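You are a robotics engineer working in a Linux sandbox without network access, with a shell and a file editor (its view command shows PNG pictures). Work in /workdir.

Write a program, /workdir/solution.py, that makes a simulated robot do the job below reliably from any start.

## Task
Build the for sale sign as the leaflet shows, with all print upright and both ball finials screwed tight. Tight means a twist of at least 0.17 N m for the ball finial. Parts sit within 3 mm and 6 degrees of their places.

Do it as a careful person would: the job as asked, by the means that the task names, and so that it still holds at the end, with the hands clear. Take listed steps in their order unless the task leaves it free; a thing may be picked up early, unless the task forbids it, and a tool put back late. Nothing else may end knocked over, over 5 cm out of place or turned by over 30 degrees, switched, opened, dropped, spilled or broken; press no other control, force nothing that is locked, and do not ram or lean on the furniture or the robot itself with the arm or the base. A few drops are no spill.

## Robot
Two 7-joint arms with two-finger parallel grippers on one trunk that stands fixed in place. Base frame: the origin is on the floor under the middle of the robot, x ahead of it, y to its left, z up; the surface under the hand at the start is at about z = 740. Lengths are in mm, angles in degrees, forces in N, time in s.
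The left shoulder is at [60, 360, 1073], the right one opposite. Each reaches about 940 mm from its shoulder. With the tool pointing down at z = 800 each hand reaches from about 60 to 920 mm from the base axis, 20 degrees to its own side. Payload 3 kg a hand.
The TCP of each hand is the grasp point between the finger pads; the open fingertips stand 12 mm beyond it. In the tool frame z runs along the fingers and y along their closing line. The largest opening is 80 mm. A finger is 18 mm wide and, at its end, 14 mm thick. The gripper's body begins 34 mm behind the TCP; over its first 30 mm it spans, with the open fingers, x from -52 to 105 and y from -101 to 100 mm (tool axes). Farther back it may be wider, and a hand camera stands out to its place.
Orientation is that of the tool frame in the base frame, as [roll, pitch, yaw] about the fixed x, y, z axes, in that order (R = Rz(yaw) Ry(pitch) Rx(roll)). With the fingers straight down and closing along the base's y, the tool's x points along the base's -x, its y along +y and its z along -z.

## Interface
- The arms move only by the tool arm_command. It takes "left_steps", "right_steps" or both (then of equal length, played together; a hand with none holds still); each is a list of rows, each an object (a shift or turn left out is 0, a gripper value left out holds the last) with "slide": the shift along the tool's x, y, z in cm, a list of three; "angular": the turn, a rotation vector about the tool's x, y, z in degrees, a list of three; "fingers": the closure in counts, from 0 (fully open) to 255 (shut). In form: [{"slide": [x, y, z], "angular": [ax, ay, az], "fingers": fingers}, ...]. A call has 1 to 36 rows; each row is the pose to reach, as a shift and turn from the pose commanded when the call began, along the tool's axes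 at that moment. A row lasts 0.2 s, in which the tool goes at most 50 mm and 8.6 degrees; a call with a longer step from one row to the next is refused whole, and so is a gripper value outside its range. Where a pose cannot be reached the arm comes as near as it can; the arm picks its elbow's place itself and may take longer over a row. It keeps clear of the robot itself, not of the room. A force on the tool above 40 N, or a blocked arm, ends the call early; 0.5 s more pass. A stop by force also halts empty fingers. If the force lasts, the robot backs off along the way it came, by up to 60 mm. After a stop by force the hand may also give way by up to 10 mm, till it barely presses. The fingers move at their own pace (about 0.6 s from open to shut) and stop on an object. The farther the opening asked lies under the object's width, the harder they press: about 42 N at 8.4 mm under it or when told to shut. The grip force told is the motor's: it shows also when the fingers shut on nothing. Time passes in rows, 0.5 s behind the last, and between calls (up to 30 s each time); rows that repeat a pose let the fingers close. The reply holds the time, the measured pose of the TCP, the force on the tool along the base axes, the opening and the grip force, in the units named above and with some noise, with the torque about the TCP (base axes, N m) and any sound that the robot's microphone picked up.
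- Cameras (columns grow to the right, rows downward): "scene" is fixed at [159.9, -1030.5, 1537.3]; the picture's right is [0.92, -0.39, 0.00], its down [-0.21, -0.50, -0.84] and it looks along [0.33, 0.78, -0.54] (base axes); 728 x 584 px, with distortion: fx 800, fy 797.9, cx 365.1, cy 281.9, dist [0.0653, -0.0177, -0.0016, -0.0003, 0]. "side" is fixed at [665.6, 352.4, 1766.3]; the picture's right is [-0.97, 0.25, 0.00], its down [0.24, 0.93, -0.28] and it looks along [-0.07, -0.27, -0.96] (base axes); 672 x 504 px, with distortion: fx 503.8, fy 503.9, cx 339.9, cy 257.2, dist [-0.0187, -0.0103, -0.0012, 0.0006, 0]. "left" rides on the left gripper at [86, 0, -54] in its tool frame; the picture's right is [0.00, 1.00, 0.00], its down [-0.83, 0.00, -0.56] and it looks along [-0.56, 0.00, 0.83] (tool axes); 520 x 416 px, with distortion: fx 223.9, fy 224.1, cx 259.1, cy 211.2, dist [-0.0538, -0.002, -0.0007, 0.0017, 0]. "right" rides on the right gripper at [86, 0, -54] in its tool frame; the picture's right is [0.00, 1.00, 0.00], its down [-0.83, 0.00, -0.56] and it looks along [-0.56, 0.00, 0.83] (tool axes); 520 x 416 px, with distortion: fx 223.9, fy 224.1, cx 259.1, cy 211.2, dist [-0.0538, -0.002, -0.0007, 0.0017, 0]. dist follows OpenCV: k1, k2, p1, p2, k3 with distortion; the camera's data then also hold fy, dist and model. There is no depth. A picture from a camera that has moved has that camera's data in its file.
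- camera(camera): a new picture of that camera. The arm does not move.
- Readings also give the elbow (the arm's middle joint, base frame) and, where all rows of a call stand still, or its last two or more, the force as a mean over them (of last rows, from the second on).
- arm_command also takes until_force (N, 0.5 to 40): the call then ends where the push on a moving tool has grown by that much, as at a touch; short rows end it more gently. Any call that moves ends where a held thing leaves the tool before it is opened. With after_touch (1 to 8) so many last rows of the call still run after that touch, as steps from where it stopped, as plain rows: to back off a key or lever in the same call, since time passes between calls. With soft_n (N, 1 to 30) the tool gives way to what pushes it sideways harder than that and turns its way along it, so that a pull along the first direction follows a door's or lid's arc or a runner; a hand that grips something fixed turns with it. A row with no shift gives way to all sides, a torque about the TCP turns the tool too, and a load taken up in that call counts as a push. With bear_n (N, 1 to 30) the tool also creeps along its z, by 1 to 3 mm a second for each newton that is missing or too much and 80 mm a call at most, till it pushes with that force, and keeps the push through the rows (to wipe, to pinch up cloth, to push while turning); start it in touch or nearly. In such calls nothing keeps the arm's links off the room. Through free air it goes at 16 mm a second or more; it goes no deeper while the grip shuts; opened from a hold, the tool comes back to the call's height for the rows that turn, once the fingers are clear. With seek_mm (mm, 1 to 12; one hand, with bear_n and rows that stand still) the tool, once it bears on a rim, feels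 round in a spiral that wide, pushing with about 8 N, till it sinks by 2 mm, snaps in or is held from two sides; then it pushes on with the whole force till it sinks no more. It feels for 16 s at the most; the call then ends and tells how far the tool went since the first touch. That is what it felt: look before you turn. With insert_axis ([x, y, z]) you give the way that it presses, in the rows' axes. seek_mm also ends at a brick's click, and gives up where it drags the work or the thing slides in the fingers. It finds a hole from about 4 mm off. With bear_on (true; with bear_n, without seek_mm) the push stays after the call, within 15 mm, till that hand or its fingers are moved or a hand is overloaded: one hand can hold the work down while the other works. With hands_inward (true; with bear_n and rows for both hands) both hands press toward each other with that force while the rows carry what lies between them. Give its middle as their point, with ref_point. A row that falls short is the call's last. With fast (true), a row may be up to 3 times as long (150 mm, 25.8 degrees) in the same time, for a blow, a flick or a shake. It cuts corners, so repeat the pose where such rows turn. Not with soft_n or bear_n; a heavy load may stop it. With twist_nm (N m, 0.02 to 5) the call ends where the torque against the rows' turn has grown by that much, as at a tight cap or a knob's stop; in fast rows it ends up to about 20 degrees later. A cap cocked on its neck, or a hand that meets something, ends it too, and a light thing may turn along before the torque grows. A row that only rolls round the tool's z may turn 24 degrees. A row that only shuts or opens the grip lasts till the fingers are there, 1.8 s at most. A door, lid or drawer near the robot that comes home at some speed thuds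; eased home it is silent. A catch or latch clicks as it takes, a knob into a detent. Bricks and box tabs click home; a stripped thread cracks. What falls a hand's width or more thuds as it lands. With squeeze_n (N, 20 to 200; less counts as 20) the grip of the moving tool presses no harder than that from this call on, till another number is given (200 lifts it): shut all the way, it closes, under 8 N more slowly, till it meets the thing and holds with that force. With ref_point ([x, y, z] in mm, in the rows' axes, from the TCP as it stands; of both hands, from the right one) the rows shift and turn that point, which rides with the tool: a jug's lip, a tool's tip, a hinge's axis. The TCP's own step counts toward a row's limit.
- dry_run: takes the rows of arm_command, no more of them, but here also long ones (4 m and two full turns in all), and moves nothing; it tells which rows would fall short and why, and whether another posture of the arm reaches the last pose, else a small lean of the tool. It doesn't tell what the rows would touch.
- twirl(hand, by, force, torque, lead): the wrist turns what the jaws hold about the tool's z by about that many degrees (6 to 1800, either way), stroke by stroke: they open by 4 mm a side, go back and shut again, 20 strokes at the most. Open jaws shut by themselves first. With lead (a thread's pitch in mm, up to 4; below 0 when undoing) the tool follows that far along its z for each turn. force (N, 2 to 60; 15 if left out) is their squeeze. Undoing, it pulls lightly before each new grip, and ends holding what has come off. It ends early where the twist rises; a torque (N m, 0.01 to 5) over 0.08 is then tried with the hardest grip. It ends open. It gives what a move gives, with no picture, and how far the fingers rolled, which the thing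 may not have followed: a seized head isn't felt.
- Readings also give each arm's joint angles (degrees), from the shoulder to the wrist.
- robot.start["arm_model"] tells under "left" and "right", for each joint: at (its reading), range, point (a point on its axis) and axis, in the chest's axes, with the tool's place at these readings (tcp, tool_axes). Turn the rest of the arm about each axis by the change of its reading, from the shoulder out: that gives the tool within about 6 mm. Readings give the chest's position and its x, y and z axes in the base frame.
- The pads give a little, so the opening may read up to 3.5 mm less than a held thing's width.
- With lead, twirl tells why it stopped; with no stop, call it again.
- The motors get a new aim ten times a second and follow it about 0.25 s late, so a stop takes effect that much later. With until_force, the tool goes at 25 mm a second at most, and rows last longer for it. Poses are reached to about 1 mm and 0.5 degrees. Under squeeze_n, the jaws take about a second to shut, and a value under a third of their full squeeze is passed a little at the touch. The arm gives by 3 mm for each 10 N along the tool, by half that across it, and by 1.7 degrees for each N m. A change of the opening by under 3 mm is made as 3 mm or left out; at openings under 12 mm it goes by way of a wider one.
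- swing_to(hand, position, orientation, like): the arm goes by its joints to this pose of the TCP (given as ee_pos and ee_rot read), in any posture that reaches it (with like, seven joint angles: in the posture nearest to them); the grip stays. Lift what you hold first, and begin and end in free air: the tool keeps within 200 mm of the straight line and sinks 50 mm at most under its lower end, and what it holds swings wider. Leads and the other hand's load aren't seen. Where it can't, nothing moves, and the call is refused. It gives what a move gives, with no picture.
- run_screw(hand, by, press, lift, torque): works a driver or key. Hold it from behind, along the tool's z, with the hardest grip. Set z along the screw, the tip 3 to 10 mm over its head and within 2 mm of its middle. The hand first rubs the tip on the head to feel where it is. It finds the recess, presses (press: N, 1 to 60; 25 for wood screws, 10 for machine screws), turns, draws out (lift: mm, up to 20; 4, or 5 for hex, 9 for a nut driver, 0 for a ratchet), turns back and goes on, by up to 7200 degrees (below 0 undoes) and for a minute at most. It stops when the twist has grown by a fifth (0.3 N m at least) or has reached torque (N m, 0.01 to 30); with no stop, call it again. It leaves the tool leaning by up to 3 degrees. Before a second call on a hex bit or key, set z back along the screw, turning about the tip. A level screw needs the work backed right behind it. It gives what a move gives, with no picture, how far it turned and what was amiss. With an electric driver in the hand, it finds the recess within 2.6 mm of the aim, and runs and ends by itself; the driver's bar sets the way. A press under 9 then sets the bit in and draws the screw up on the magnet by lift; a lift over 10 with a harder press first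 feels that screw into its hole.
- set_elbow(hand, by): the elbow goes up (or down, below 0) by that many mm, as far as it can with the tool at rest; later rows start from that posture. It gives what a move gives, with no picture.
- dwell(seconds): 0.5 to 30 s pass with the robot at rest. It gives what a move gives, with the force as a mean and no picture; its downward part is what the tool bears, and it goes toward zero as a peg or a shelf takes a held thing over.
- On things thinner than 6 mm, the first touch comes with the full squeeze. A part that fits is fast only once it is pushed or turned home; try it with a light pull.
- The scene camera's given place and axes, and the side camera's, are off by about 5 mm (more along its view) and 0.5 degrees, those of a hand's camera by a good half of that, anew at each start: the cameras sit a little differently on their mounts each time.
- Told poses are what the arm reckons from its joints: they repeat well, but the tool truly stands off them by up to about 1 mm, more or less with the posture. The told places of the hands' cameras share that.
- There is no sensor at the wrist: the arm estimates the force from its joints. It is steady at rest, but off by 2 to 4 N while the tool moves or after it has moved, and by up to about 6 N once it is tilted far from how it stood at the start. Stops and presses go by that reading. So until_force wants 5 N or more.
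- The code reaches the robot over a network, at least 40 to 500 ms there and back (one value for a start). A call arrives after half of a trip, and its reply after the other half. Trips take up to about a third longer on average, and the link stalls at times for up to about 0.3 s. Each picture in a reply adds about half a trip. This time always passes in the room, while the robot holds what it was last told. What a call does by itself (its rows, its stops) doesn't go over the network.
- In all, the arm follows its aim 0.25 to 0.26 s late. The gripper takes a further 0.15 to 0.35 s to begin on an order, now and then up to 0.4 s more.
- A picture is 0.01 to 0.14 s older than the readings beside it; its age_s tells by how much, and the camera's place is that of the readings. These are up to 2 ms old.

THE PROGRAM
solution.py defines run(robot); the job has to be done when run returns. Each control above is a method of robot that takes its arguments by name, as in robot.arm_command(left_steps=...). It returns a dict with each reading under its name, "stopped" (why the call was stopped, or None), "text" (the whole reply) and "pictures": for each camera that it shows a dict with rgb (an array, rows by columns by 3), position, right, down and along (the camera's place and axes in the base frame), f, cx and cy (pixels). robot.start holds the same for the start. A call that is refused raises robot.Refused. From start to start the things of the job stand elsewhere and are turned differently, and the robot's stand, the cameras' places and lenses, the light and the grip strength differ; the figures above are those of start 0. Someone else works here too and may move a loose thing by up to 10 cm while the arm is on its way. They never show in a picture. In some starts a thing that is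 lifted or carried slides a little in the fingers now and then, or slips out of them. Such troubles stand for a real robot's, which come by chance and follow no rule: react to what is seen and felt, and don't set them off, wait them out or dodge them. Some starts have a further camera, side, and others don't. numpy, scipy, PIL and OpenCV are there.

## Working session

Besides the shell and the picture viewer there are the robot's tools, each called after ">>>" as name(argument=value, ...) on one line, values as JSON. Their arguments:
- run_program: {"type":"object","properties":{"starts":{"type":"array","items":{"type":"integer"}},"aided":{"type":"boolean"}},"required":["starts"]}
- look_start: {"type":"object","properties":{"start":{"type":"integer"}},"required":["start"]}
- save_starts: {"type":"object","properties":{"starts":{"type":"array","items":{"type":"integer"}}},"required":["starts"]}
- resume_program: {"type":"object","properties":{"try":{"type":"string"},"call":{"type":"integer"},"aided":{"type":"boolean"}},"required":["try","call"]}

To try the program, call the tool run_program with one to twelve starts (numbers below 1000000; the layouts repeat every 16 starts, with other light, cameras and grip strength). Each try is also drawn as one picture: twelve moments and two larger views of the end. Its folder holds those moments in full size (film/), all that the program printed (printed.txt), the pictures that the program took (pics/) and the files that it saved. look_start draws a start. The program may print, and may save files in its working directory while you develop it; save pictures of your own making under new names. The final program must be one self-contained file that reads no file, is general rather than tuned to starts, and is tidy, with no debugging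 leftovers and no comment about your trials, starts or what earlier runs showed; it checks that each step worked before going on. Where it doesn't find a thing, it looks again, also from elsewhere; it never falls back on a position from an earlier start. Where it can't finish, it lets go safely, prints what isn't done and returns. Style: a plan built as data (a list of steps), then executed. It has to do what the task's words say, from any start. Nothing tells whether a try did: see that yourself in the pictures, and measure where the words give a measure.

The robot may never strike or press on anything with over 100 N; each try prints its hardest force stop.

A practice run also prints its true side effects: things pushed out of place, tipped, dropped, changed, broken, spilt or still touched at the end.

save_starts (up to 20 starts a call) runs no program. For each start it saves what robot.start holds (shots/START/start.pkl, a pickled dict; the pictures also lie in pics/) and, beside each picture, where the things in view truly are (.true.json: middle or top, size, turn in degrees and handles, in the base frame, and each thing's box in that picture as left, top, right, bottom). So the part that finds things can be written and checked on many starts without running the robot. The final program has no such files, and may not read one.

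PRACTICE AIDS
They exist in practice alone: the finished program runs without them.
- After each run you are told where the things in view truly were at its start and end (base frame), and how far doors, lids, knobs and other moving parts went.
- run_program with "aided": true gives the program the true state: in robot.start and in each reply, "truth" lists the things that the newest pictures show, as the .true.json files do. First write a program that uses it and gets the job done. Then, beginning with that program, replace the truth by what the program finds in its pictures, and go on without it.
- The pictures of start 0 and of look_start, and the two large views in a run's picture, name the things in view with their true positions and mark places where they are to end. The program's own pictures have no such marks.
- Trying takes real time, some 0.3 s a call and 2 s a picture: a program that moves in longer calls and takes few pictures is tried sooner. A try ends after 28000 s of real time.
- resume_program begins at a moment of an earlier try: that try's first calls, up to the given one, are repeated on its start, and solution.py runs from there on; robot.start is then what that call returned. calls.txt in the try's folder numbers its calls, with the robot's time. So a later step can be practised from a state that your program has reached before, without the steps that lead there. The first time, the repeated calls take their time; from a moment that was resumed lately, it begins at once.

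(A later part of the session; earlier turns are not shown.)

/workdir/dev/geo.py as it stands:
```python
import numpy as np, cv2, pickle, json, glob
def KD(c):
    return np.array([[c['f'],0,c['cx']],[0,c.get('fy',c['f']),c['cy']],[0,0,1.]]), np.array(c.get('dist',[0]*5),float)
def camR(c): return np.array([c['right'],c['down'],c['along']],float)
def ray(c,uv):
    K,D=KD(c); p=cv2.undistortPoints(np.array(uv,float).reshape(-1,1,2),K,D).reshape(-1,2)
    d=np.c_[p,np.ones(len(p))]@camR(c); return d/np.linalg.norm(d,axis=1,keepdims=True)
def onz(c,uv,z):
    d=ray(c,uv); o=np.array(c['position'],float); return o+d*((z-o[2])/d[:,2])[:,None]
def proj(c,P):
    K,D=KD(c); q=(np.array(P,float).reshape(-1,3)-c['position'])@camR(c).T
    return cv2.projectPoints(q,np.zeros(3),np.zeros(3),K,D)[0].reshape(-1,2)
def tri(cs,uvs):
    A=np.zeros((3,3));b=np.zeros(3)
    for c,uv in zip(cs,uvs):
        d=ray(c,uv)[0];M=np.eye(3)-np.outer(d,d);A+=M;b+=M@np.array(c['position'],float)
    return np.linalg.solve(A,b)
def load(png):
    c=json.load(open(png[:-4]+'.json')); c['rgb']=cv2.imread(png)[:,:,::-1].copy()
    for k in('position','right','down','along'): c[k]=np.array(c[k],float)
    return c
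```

```bash
cd /workdir; cat > dev/lib0.py <<'E'
import numpy as np, cv2, pickle
from scipy.spatial.transform import Rotation as Rot
CAM_T=np.array([86.,0,-54])
def Rz(a): return Rot.from_euler('z',a,degrees=True).as_matrix()
def Ry(a): return Rot.from_euler('y',a,degrees=True).as_matrix()
def Rx(a): return Rot.from_euler('x',a,degrees=True).as_matrix()
DOWN=np.diag([-1.,1,-1])
def down(yaw=0,pitch=0): return Rz(yaw)@Ry(-pitch)@DOWN
class Arm:
    def __init__(s,robot,side):
        s.robot=robot;s.side=side;s.take(robot.start);s.p=s.mp.copy();s.R=s.mR.copy()
    def take(s,r):
        s.r=r
        s.mp=np.array(r[s.side+'_ee_pos'],float);s.mR=Rot.from_euler('xyz',r[s.side+'_ee_rot'],degrees=True).as_matrix()
        s.f=np.array(r[s.side+'_wrist_force']);s.o=r[s.side+'_opening'];s.q=r[s.side+'_joint angles']
    def sync(s): s.p=s.mp.copy();s.R=s.mR.copy()
    def row(s,p,R,f=None):
        d={'slide':list(map(float,s.R.T@(p-s.p)/10)),'angular':list(map(float,Rot.from_matrix(s.R.T@R).as_rotvec(degrees=True)))}
        if f is not None:d['fingers']=f
        return d
    def go(s,p=None,R=None,step=40,f=None,hold=1,**kw):
        p=s.p.copy() if p is None else np.array(p,float);R=s.R if R is None else R
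        rv=Rot.from_matrix(s.R.T@R).as_rotvec()
        n=max(1,int(np.ceil(max(np.linalg.norm(p-s.p)/step,np.degrees(np.linalg.norm(rv))/8))))
        P=[(s.p+(p-s.p)*k/n,s.R@Rot.from_rotvec(rv*k/n).as_matrix()) for k in range(1,n+1)]
        P+=[P[-1]]*hold
        while P:
            c,P=P[:20],P[20:]
            r=s.robot.arm_command(**{s.side+'_steps':[s.row(a,b,f) for a,b in c]},**kw)
            s.take(r);s.p,s.R=c[-1]
            if r['stopped']:
                print('STOP',r['stopped']);s.sync();break
        return r
    def look(s):
        return s.robot.camera(camera=s.side)['pictures'][s.side]
    def cam_to(s,target,dist,R,**kw):
        al=R@np.array([-.5614,0,.8276]);c=np.array(target,float)-al*dist
        return s.go(c-R@CAM_T,R,**kw)
E
cat dev/lib0.py > solution.py; cat >> solution.py <<'E'
def run(robot):
    L=Arm(robot,'left');R=Arm(robot,'right')
    L.go([450,450,1100])
    bl=np.array([864,152,740.]);br=np.array([895,-262,740.]);tl=np.array([1030,160,985.])
    Rr=down(4,21)
    first=True
    for v in (0.74,0.46,0.2):
        for u in (0.14,0.38,0.62,0.86)[::1]:
            t=bl+(br-bl)*u+(tl-bl)*v
            R.cam_to(t,230,Rr)
            r=R.cam_to(t,140,Rr)
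            if first: print(r['text'],list(r),list(r['pictures']));first=False
            print(R.mp,R.p)
            R.look()
            R.cam_to(t,230,Rr)
            if v==0.74 and u==0.86: pass
        if v==0.46: Rr=down(4,10)
        if v==0.46: break
    # bottom row from higher up
    for u in (0.14,0.38,0.62,0.86):
        t=bl+(br-bl)*u+(tl-bl)*0.17
        R.go([R.p[0],R.p[1],1000])
        R.cam_to(t,330,down(4,0))
        R.look()
E
```

```text
(no output)
```

```bash
cd /workdir; cat dev/lib0.py > solution.py; cat >> solution.py <<'E'
def run(robot):
    L=Arm(robot,'left');R=Arm(robot,'right')
    L.go([450,450,1100])
    bl=np.array([864,152,740.]);br=np.array([895,-262,740.]);tl=np.array([1030,160,985.])
    first=True
    for A,us,yaw in ((R,(0.86,0.62),12),(L,(0.14,0.38),-10)):
      for v,pit,d in ((0.74,28,145),(0.46,24,145),(0.18,8,190)):
        Rr=down(yaw,pit)
        for u in us:
            t=bl+(br-bl)*u+(tl-bl)*v
            A.cam_to(t,330,Rr)
            r=A.cam_to(t,d,Rr)
            if first: print(r['text'],list(r),list(r['pictures']));first=False
            print(A.mp,A.p,A.q)
            A.look()
            A.sync()
            A.cam_to(t,330,Rr)
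      A.go([450,-450 if A is R else 450,1100],down())
E
```

```text
(no output)
```

>>> run_program(starts=[0], aided=true)

```text
start 0: the program ran to its end; ended at 86 s after 51 calls; force stops 0; side effects: none; picture: runs/003_start0/film.png
truly, at the start (base frame, mm): sign base middle [638.0, -2.0, 827.0], turned -90.0 degrees; phone strip middle [718.0, 334.0, 762.0], turned -91.0 degrees; for sale panel middle [778.0, 333.0, 792.0], turned -91.0 degrees; open house plate middle [658.0, 335.0, 765.0], turned -91.0 degrees; green feature tile middle [597.0, 276.0, 769.0], turned -91.0 degrees; teal feature tile middle [599.0, 396.0, 769.0], turned -91.0 degrees; orange feature tile middle [598.0, 336.0, 769.0], turned -91.0 degrees; grooved post middle [776.0, -229.0, 816.0], turned -94.0 degrees; grooved post middle [768.0, -348.0, 816.0], turned -94.0 degrees; top rail middle [509.0, 93.0, 747.0], turned -81.0 degrees; card holder middle [777.0, -77.0, 757.0], turned 16.0 degrees; business card pack middle [642.0, -411.0, 765.0], turned -8.0 degrees; desk pen middle [772.0, -288.0, 806.0], turned -94.0 degrees; ball finial middle [499.0, -233.0, 752.0], turned 46.0 degrees; ball finial middle [765.0, -173.0, 752.0], turned 178.0 degrees; slotted panel holder middle [688.0, 335.0, 750.0], turned -91.0 degrees
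truly, at the end (base frame, mm): sign base middle [638.0, -2.0, 827.0], turned -90.0 degrees; phone strip middle [718.0, 334.0, 762.0], turned -91.0 degrees; for sale panel middle [778.0, 333.0, 792.0], turned -91.0 degrees; open house plate middle [658.0, 335.0, 765.0], turned -91.0 degrees; green feature tile middle [597.0, 276.0, 769.0], turned -91.0 degrees; teal feature tile middle [599.0, 396.0, 769.0], turned -91.0 degrees; orange feature tile middle [598.0, 336.0, 769.0], turned -91.0 degrees; grooved post middle [776.0, -229.0, 816.0], turned -94.0 degrees; grooved post middle [768.0, -348.0, 816.0], turned -94.0 degrees; top rail middle [509.0, 93.0, 747.0], turned -81.0 degrees; card holder middle [777.0, -77.0, 757.0], turned 16.0 degrees; business card pack middle [642.0, -411.0, 765.0], turned -8.0 degrees; desk pen middle [772.0, -288.0, 806.0], turned -94.0 degrees; ball finial middle [499.0, -233.0, 752.0], turned 46.0 degrees; ball finial middle [765.0, -173.0, 752.0], turned 178.0 degrees; fan blade middle [530.0, -538.0, 766.0], turned 90.0 degrees
ening: 80.0
left_gripper_force: 0.1
left_joint angles: [-4.7, -27.4, -7.5, 141.7, -3.8, 65.6, -9.7]
left_elbow: [-13.9, 365.0, 1391.0]
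right_ee_pos: [937.5, -214.9, 1008.4]
right_ee_rot: [-179.9, 27.8, -167.9]
right_wrist_force: [-0.3, -0.8, 1.1]
right_ft_torque: [0.13, 0.03, 0.11]
right_opening: 80.0
right_gripper_force: 0.1
right_joint angles: [8.4, 67.8, 2.5, 29.4, -1.1, 55.1, -2.9]
right_elbow: [379.8, -308.9, 1115.9]
right hand out of reach, approached as far as the arm can: row 4 (row 4: the arm is stretched; short by 20.0 mm and 0.0 degrees)
right joints allow a turn about the tool's z of: [120.0, -210.0]
chest position: [0.1, -0.1, 1073.2]
chest axes: [[1.0, 0.0, -0.0002], [0.0, 1.0, 0.0001], [0.0002, -0.0001, 1.0]] ['stopped', 'text', 'time', 'left_ee_pos', 'left_ee_rot', 'left_wrist_force', 'left_ft_torque', 'left_opening', 'left_gripper_force', 'left_joint angles', 'left_elbow', 'right_ee_pos', 'right_ee_rot', 'right_wrist_force', 'right_ft_torque', 'right_opening', 'right_gripper_force', 'right_joint angles', 'right_elbow', 'right hand out of reach, approached as far as the arm can', "right joints allow a turn about the tool's z of", 'chest position', 'chest axes', 'truth', 'pictures'] []
[ 937.5 -214.9 1008.4] [ 987.16127087 -203.7184697   981.7344678 ] [8.4, 67.8, 2.5, 29.4, -1.1, 55.1, -2.9]
[ 916.  -117.5 1015.4] [ 979.72127087 -104.3584697   981.7344678 ] [16.0, 68.9, 0.4, 26.3, -2.5, 56.7, 5.0]
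[ 930.  -208.6  923.3] [ 944.869003   -205.06833976  914.86559564] [9.8, 71.7, -0.2, 32.9, 1.3, 51.4, -2.9]
[ 908.2 -111.7  934.6] [ 937.429003   -105.70833976  914.86559564] [16.7, 74.9, -0.2, 25.5, -2.0, 55.6, 5.5]
[ 882.  -210.9  886.8] [ 886.46753167 -209.84232672  883.46308518] [10.4, 75.7, -0.7, 25.3, 1.0, 71.0, -2.1]
[ 857.8 -115.   906.3] [ 879.02753167 -110.48232672  883.46308518] [17.5, 73.3, -1.1, 26.8, 0.3, 72.1, 5.2]
[ 914.   112.6 1007.7] [964.66193194 104.63585088 981.7344678 ] [15.3, 68.1, 4.4, 28.9, -8.4, 55.6, 9.0]
[ 879.    22.  1031.3] [972.10193194   5.27585088 981.7344678 ] [21.6, 66.1, 6.0, 29.2, -13.3, 57.6, 17.1]
[905.4 105.9 925.1] [922.3981781  101.65241292 914.86559564] [14.5, 74.2, 9.6, 28.3, -14.4, 54.3, 11.5]
[870.   12.8 952.5] [929.8381781    2.29241292 914.86559564] [21.3, 72.0, 9.7, 28.3, -17.0, 57.0, 18.8]
[854.2 103.5 894.4] [863.91553414 101.52880289 883.46308518] [14.1, 74.5, 14.7, 27.0, -16.0, 71.5, 11.0]
[815.   12.6 944.5] [871.35553414   2.16880289 883.46308518] [21.0, 71.8, 16.6, 24.7, -18.5, 76.9, 18.5]
```

```bash
cd /workdir; ls runs/003_start0 runs/003_start0/pics; head -8 runs/003_start0/calls.txt | cut -c1-200; python3 - <<'E'
import sys; sys.path.insert(0,'dev')
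from geo import *
fs=sorted(f for f in glob.glob('runs/003_start0/pics/*.png') if '000_' not in f)
ims=[cv2.imread(f)[::-1,::-1] for f in fs]
print(len(ims))
cv2.imwrite('tmp/a.png',np.vstack([np.hstack(ims[i:i+3]) for i in (0,3)]))
E
```

```text
runs/003_start0:
calls.txt
film
film.png
pics
printed.txt
solution.py

runs/003_start0/pics:
000_left.json
000_left.png
000_right.json
000_right.png
000_scene.json
000_scene.png
000_side.json
000_side.png
005_right.json
005_right.png
010_right.json
010_right.png
015_right.json
015_right.png
020_right.json
020_right.png
025_right.json
025_right.png
030_right.json
030_right.png
037_left.json
037_left.png
042_left.json
042_left.png
047_left.json
047_left.png
052_left.json
052_left.png
057_left.json
057_left.png
062_left.json
062_left.png
1 1.8 s arm_command
2 4.4 s arm_command
3 6.2 s arm_command
4 6.5 s camera
5 8.9 s arm_command
6 10.7 s arm_command
7 12.6 s arm_command
8 12.9 s camera
12
```

View /workdir/tmp/a.png

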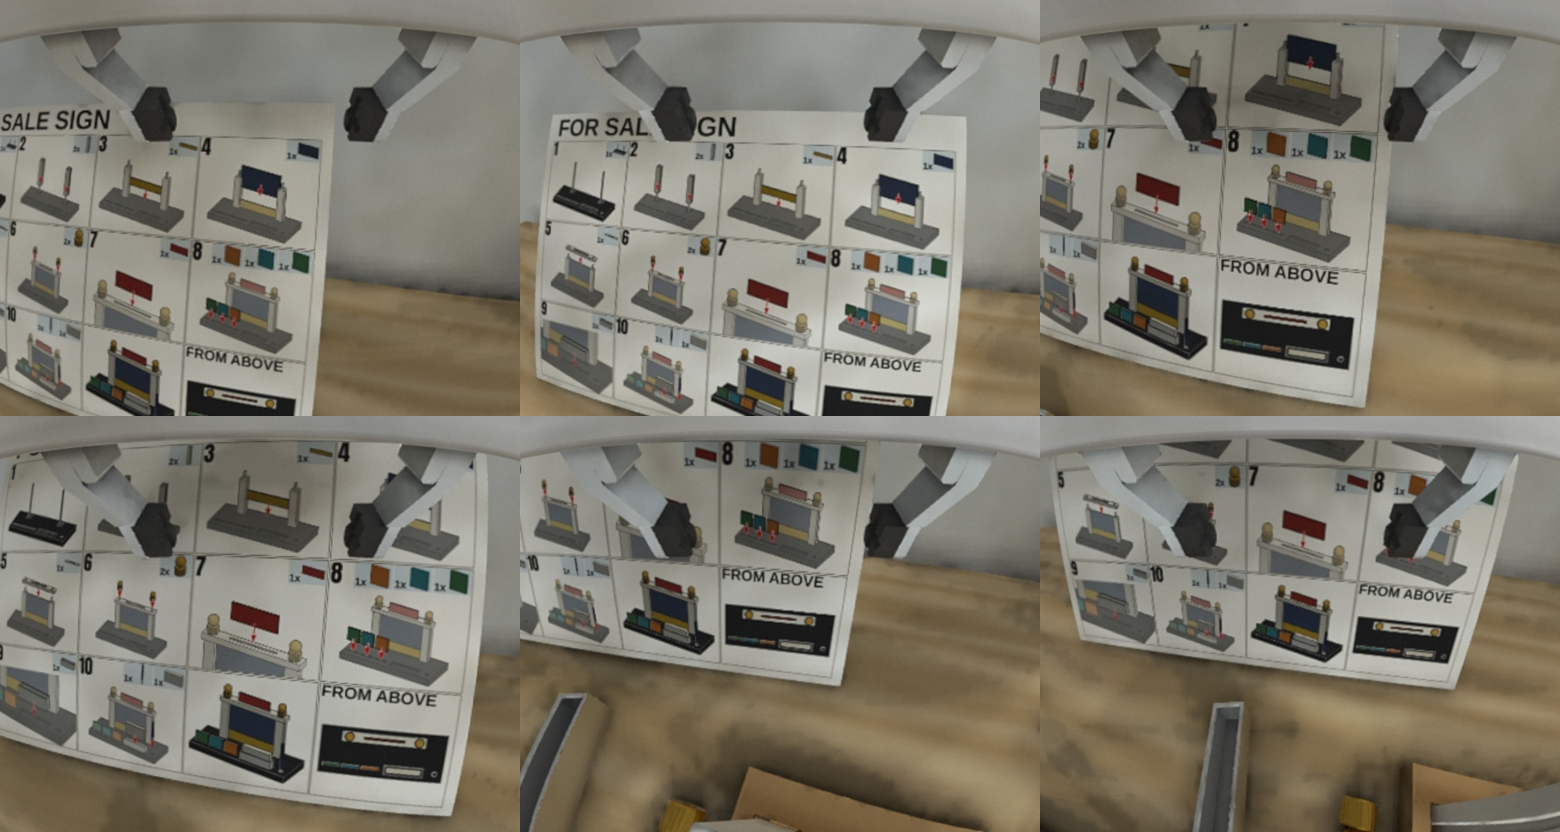

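```bash
cd /workdir; python3 - <<'E'
import sys; sys.path.insert(0,'dev')
from geo import *
fs=sorted(f for f in glob.glob('runs/003_start0/pics/*.png') if '000_' not in f)
ims=[cv2.imread(f)[::-1,::-1] for f in fs]
def z(im,x0,y0,x1,y1): return cv2.resize(im[y0:y1,x0:x1],(750,560),interpolation=cv2.INTER_CUBIC)
a=z(ims[2],60,125,360,349); b=z(ims[3],170,220,470,400)
cv2.imwrite('tmp/a.png',np.vstack([np.hstack([a,b]),np.hstack([z(ims[8],150,120,450,400),z(ims[10],150,100,420,300)])]))
E
```

```text
(no output)
```

View /workdir/tmp/a.png

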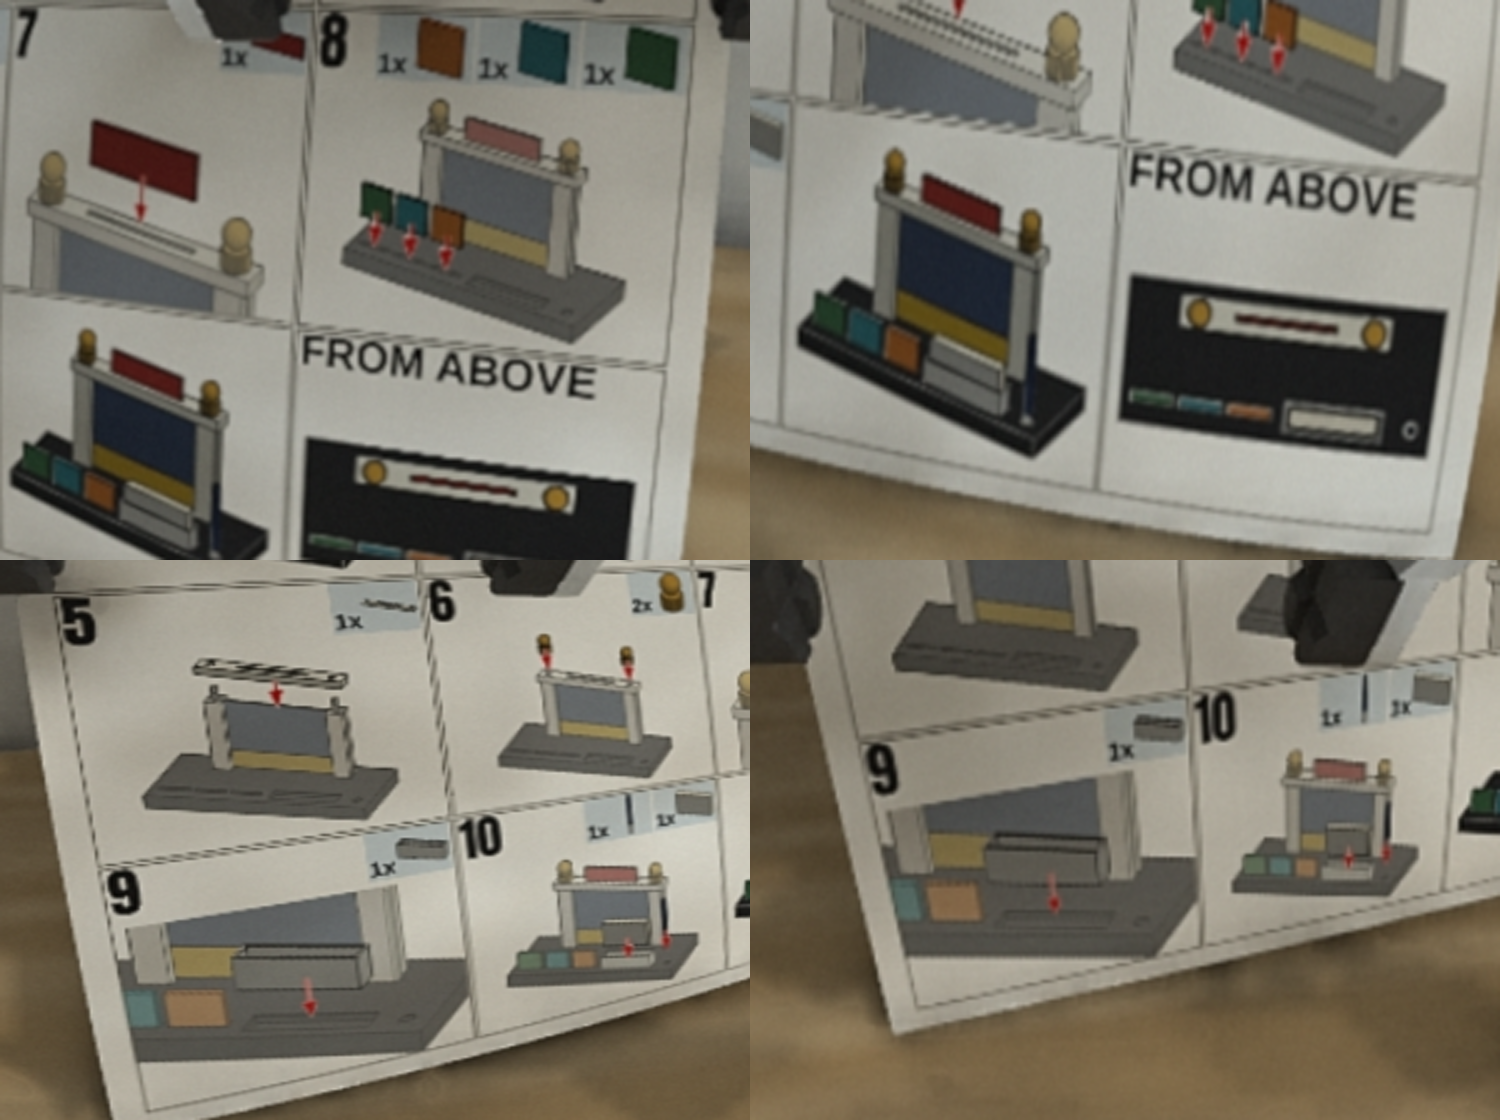

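View /workdir/tmp/scene2.png

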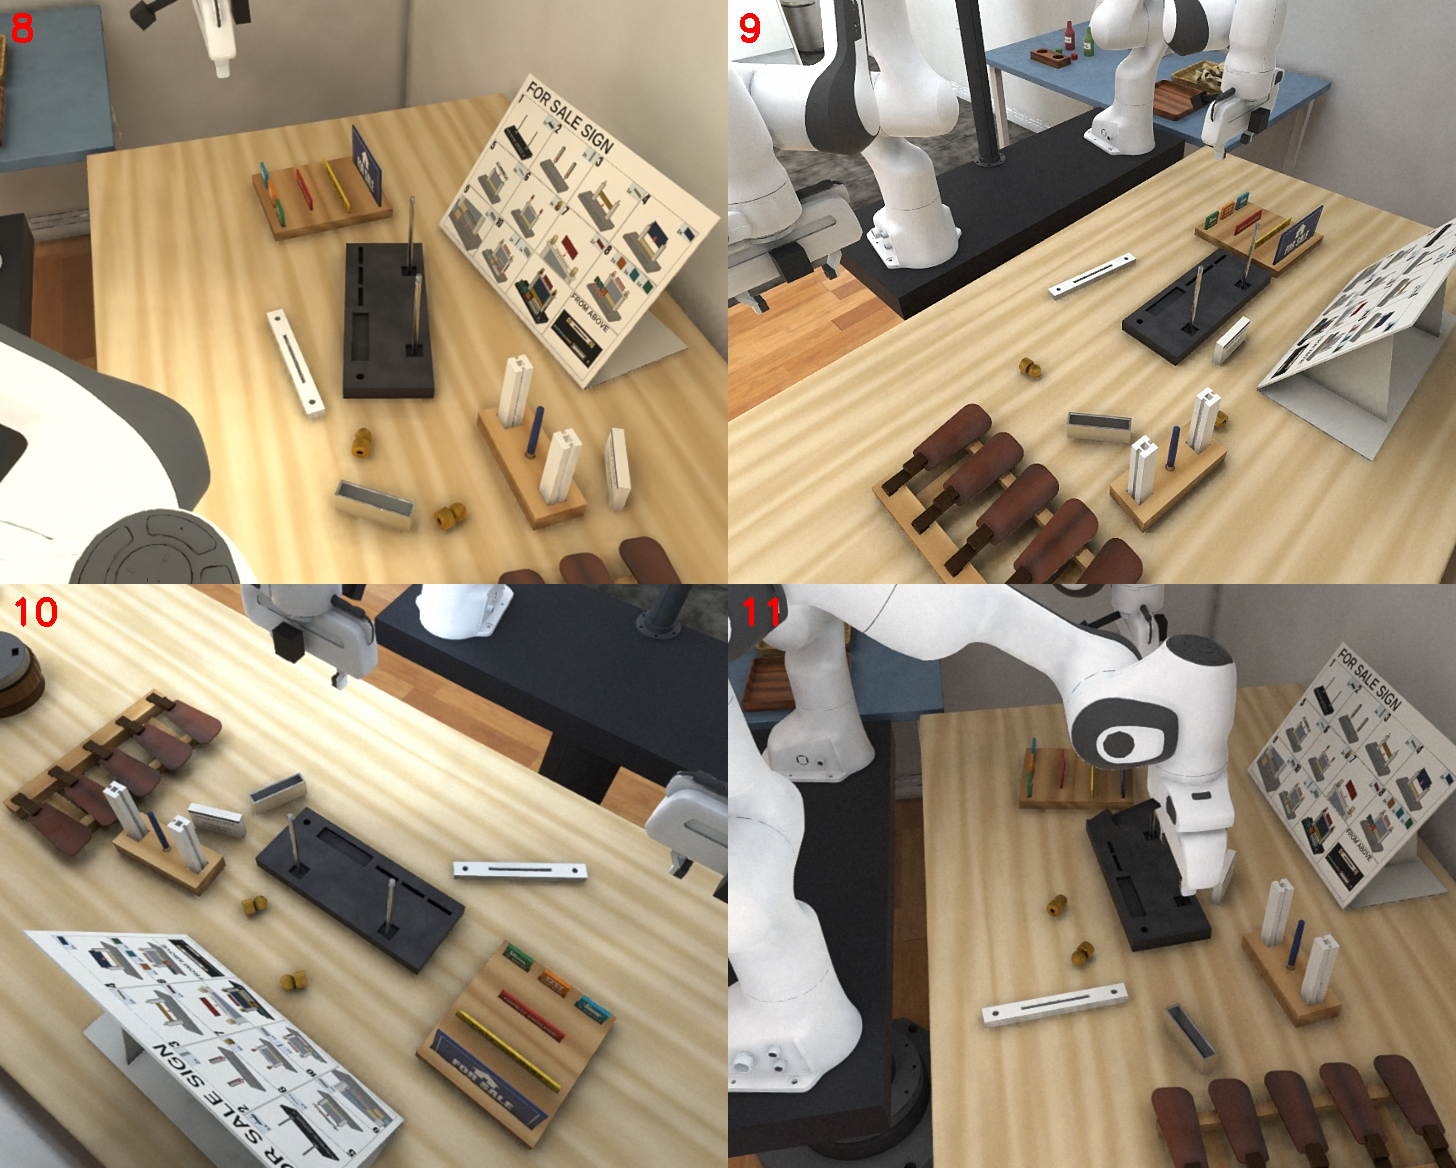

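View /workdir/tmp/scene3.png

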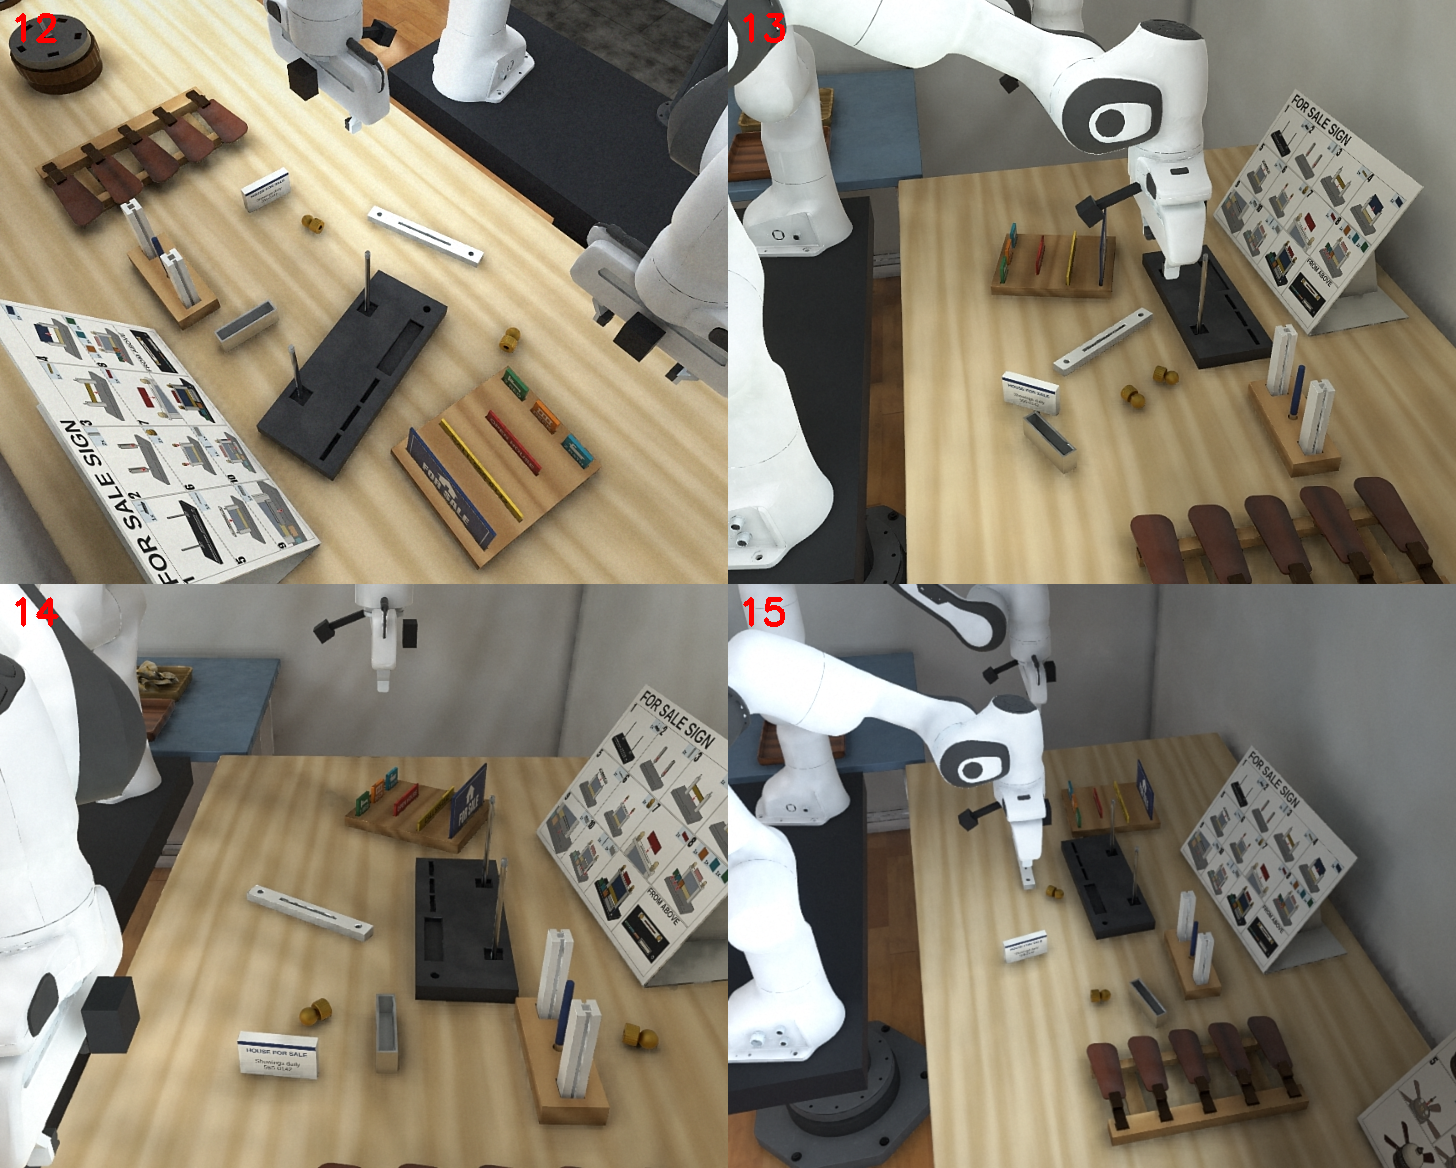

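```bash
cd /workdir; cat dev/lib0.py > solution.py; cat >> solution.py <<'E'
def run(robot):
    L=Arm(robot,'left');R=Arm(robot,'right')
    pics=[]
    def shot(A,t,d,yaw,pit,tag,up=1050):
        Rr=down(yaw,pit)
        A.go([A.p[0],A.p[1],max(A.p[2],up)])
        al=Rr@np.array([-.5614,0,.8276]);p=np.array(t,float)-al*d-Rr@CAM_T
        if abs(yaw-A.yaw)>100:
            A.go(None,down((yaw+A.yaw)/2,pit))
        A.yaw=yaw
        A.go([p[0],p[1],max(p[2],up)],Rr)
        A.go(p,Rr,hold=2)
        c=A.look();c['tp']=A.mp;c['tR']=A.mR;c['tag']=tag;c['side']=A.side;c['q']=A.q;pics.append(c)
        print(len(pics)-1,tag,A.mp,np.round(A.mp-A.p,1),A.q)
        A.sync()
    L.yaw=R.yaw=0
    L.go([450,480,1100])
    shot(R,[638,0,760],290,0,-25,'base')
    shot(R,[638,0,760],290,90,-20,'base')
    shot(R,[638,0,760],290,180,-20,'base')
    shot(R,[638,0,760],290,-70,-20,'base')
    shot(R,[638,0,820],260,0,25,'base')
    shot(R,[595,-90,760],130,0,0,'recess',970)
    shot(R,[595,80,760],130,0,0,'slots',970)
    shot(R,[678,-90,914],125,0,10,'rod')
    shot(R,[509,93,750],150,10,-20,'rail')
    shot(R,[499,-233,750],125,0,0,'finial',900)
    shot(R,[499,-233,750],125,46,0,'finial',900)
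    shot(R,[499,-233,750],125,136,0,'finial',900)
    shot(R,[642,-411,780],130,82,0,'pack',950)
    shot(R,[776,-229,883],120,0,-10,'post')
    shot(R,[772,-288,820],200,0,15,'stand')
    shot(R,[772,-288,820],220,90,0,'stand')
    shot(R,[777,-77,774],200,16,-10,'holder')
    R.go([450,-400,1100],down())
    shot(L,[638,0,760],290,0,-25,'base')
    shot(L,[638,0,760],290,-90,-20,'base')
    shot(L,[638,0,760],290,-180,-20,'base')
    shot(L,[638,0,760],290,70,-20,'base')
    shot(L,[688,335,760],220,0,-20,'rack')
    shot(L,[688,335,760],220,-90,-10,'rack')
    shot(L,[598,336,780],130,0,0,'tiles')
    pickle.dump(pics,open('close0.pkl','wb'))
E
```

```text
(no output)
```

>>> run_program(starts=[0])

```text
start 0: the program ran to its end; ended at 184 s after 100 calls; force stops 0; side effects: none; picture: runs/004_start0/film.png
truly, at the start (base frame, mm): sign base middle [638.0, -2.0, 827.0], turned -90.0 degrees; phone strip middle [718.0, 334.0, 762.0], turned -91.0 degrees; for sale panel middle [778.0, 333.0, 792.0], turned -91.0 degrees; open house plate middle [658.0, 335.0, 765.0], turned -91.0 degrees; green feature tile middle [597.0, 276.0, 769.0], turned -91.0 degrees; teal feature tile middle [599.0, 396.0, 769.0], turned -91.0 degrees; orange feature tile middle [598.0, 336.0, 769.0], turned -91.0 degrees; grooved post middle [776.0, -229.0, 816.0], turned -94.0 degrees; grooved post middle [768.0, -348.0, 816.0], turned -94.0 degrees; top rail middle [509.0, 93.0, 747.0], turned -81.0 degrees; card holder middle [777.0, -77.0, 757.0], turned 16.0 degrees; business card pack middle [642.0, -411.0, 765.0], turned -8.0 degrees; desk pen middle [772.0, -288.0, 806.0], turned -94.0 degrees; ball finial middle [499.0, -233.0, 752.0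], turned 46.0 degrees; ball finial middle [765.0, -173.0, 752.0], turned 178.0 degrees; slotted panel holder middle [688.0, 335.0, 750.0], turned -91.0 degrees
truly, at the end (base frame, mm): sign base middle [638.0, -2.0, 827.0], turned -90.0 degrees; phone strip middle [718.0, 334.0, 762.0], turned -91.0 degrees; for sale panel middle [778.0, 333.0, 792.0], turned -91.0 degrees; open house plate middle [658.0, 335.0, 765.0], turned -91.0 degrees; green feature tile middle [597.0, 276.0, 769.0], turned -91.0 degrees; teal feature tile middle [599.0, 396.0, 769.0], turned -91.0 degrees; orange feature tile middle [598.0, 336.0, 769.0], turned -91.0 degrees; grooved post middle [776.0, -229.0, 816.0], turned -94.0 degrees; grooved post middle [768.0, -348.0, 816.0], turned -94.0 degrees; top rail middle [509.0, 93.0, 747.0], turned -81.0 degrees; card holder middle [777.0, -77.0, 757.0], turned 16.0 degrees; business card pack middle [642.0, -411.0, 765.0], turned -8.0 degrees; desk pen middle [772.0, -288.0, 806.0], turned -94.0 degrees; ball finial middle [499.0, -233.0, 752.0], turned 46.0 degrees; ball finial middle [765.0, -173.0, 752.0], turned 178.0 degrees; slotted panel holder middle [688.0, 335.0, 750.0], turned -91.0 degrees
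0 base [ 6.467e+02 -4.000e-01  9.607e+02] [-0.3 -0.4 -0.3] [22.8, 48.9, 8.9, 59.2, 5.5, 94.1, 29.3]
1 base [638.2  -8.8 961.2] [ 0.2 -0.2  0.1] [24.9, 36.8, 14.3, 81.2, -24.9, 77.0, -43.9]
2 base [6.464e+02 5.000e-01 9.612e+02] [-0.2  0.5  0.1] [10.8, 26.3, 24.1, 106.1, -36.1, 37.1, -122.0]
3 base [635.6   8.2 960.7] [ 0.5  0.2 -0.4] [27.3, 28.8, 1.4, 96.1, 23.9, 54.8, 84.5]
4 base [ 5.146e+02 -5.000e-01  9.407e+02] [-0.9 -0.5 -0. ] [36.7, 10.5, 1.7, 131.2, -41.7, 23.5, 74.7]
5 recess [608.9 -90.3 813.8] [ 0.9 -0.3  0.2] [22.3, 33.0, 3.9, 113.3, -3.9, 33.7, 28.9]
6 slots [607.7  80.6 813.2] [-0.3  0.6 -0.4] [33.3, 46.3, 6.7, 88.7, -6.9, 45.4, 42.8]
7 rod [686.3 -90.1 965.6] [ 1.3 -0.1  0.2] [21.5, 24.9, 2.7, 102.8, -7.4, 43.4, 28.7]
8 rail [533.7  97.5 815.2] [-0.6  0.  -0.1] [32.3, 48.4, 11.6, 83.0, 1.8, 66.3, 30.7]
9 finial [ 515.2 -233.1  800. ] [ 0.4 -0.1  0.5] [14.3, 19.4, 1.1, 141.7, -1.2, 19.1, 16.2]
10 finial [ 510.8 -221.4  798.8] [ 0.8  0.2 -0.7] [12.9, 19.5, 3.6, 141.9, -3.1, 18.7, -26.5]
11 finial [ 487.3 -222.2  800.3] [-0.3 -0.2  0.8] [13.3, 17.0, 3.8, 146.4, -4.5, 16.5, -114.9]
12 pack [ 643.2 -398.5  833.3] [-0.6 -0.4 -0.3] [-0.3, 27.2, -3.4, 119.6, 2.7, 33.4, -87.6]
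13 post [ 795.9 -235.3  925.4] [-6.3 -6.3  1. ] [12.8, 53.8, -6.3, 55.8, 6.4, 80.0, 3.7]
14 stand [ 718.1 -288.1  920.5] [ 0.3 -0.1 -0.4] [14.1, 24.5, -7.9, 113.6, 2.6, 27.3, 5.5]
15 stand [ 772.1 -325.4  947.8] [ 0.1  0.1 -0.3] [1.8, 36.0, 1.2, 84.8, -0.6, 59.2, -87.0]
16 holder [ 772.  -115.8  887.9] [  1.3 -37.   -0.5] [20.3, 56.8, -2.3, 55.8, 1.5, 75.7, -10.4]
17 base [ 6.465e+02 -5.000e-01  9.609e+02] [-0.5 -0.5 -0.1] [20.8, 49.3, 12.7, 59.1, 2.8, 94.0, 30.5]
18 base [638.    8.5 960.4] [ 0.  -0.1 -0.7] [22.5, 37.5, 17.6, 80.9, -26.9, 77.9, -42.7]
19 base [ 6.465e+02 -3.000e-01  9.613e+02] [-0.1 -0.3  0.2] [7.8, 27.0, 27.3, 106.0, -37.7, 37.6, -121.3]
20 base [635.1  -7.5 961.2] [0.  0.5 0.1] [23.7, 28.5, 5.6, 96.8, 21.5, 53.7, 85.6]
21 rack [695.5 334.9 893.3] [-1.1 -0.1  0.1] [0.6, 38.6, 1.9, 86.1, -0.4, 75.4, 2.7]
22 rack [688.7 349.9 892.4] [ 0.7  0.2 -0.2] [-5.7, 27.3, 9.2, 108.5, -19.7, 46.7, -73.9]
23 tiles [610.5 335.7 833.6] [-0.5 -0.3  0. ] [-2.6, 23.1, 4.9, 126.9, -3.9, 30.2, 5.3]
```

```bash
cd /workdir; python3 - <<'E'
import pickle,cv2,numpy as np
P=pickle.load(open('runs/004_start0/close0.pkl','rb'))
def sheet(ids,fn):
    ims=[]
    for i in ids:
        im=(255*(P[i]['rgb'][:,:,::-1]/255.)**0.7).astype(np.uint8).copy();cv2.putText(im,str(i),(5,25),0,.8,(0,0,255),2);ims.append(im)
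    cv2.imwrite(fn,np.vstack([np.hstack(ims[i:i+3]) for i in range(0,len(ims),3)]))
sheet([0,1,4,5,6,7,8,9,10],'tmp/a.png')
sheet([11,12,13,14,15,16,21,22,23],'tmp/b.png')
E
```

```text
(no output)
```

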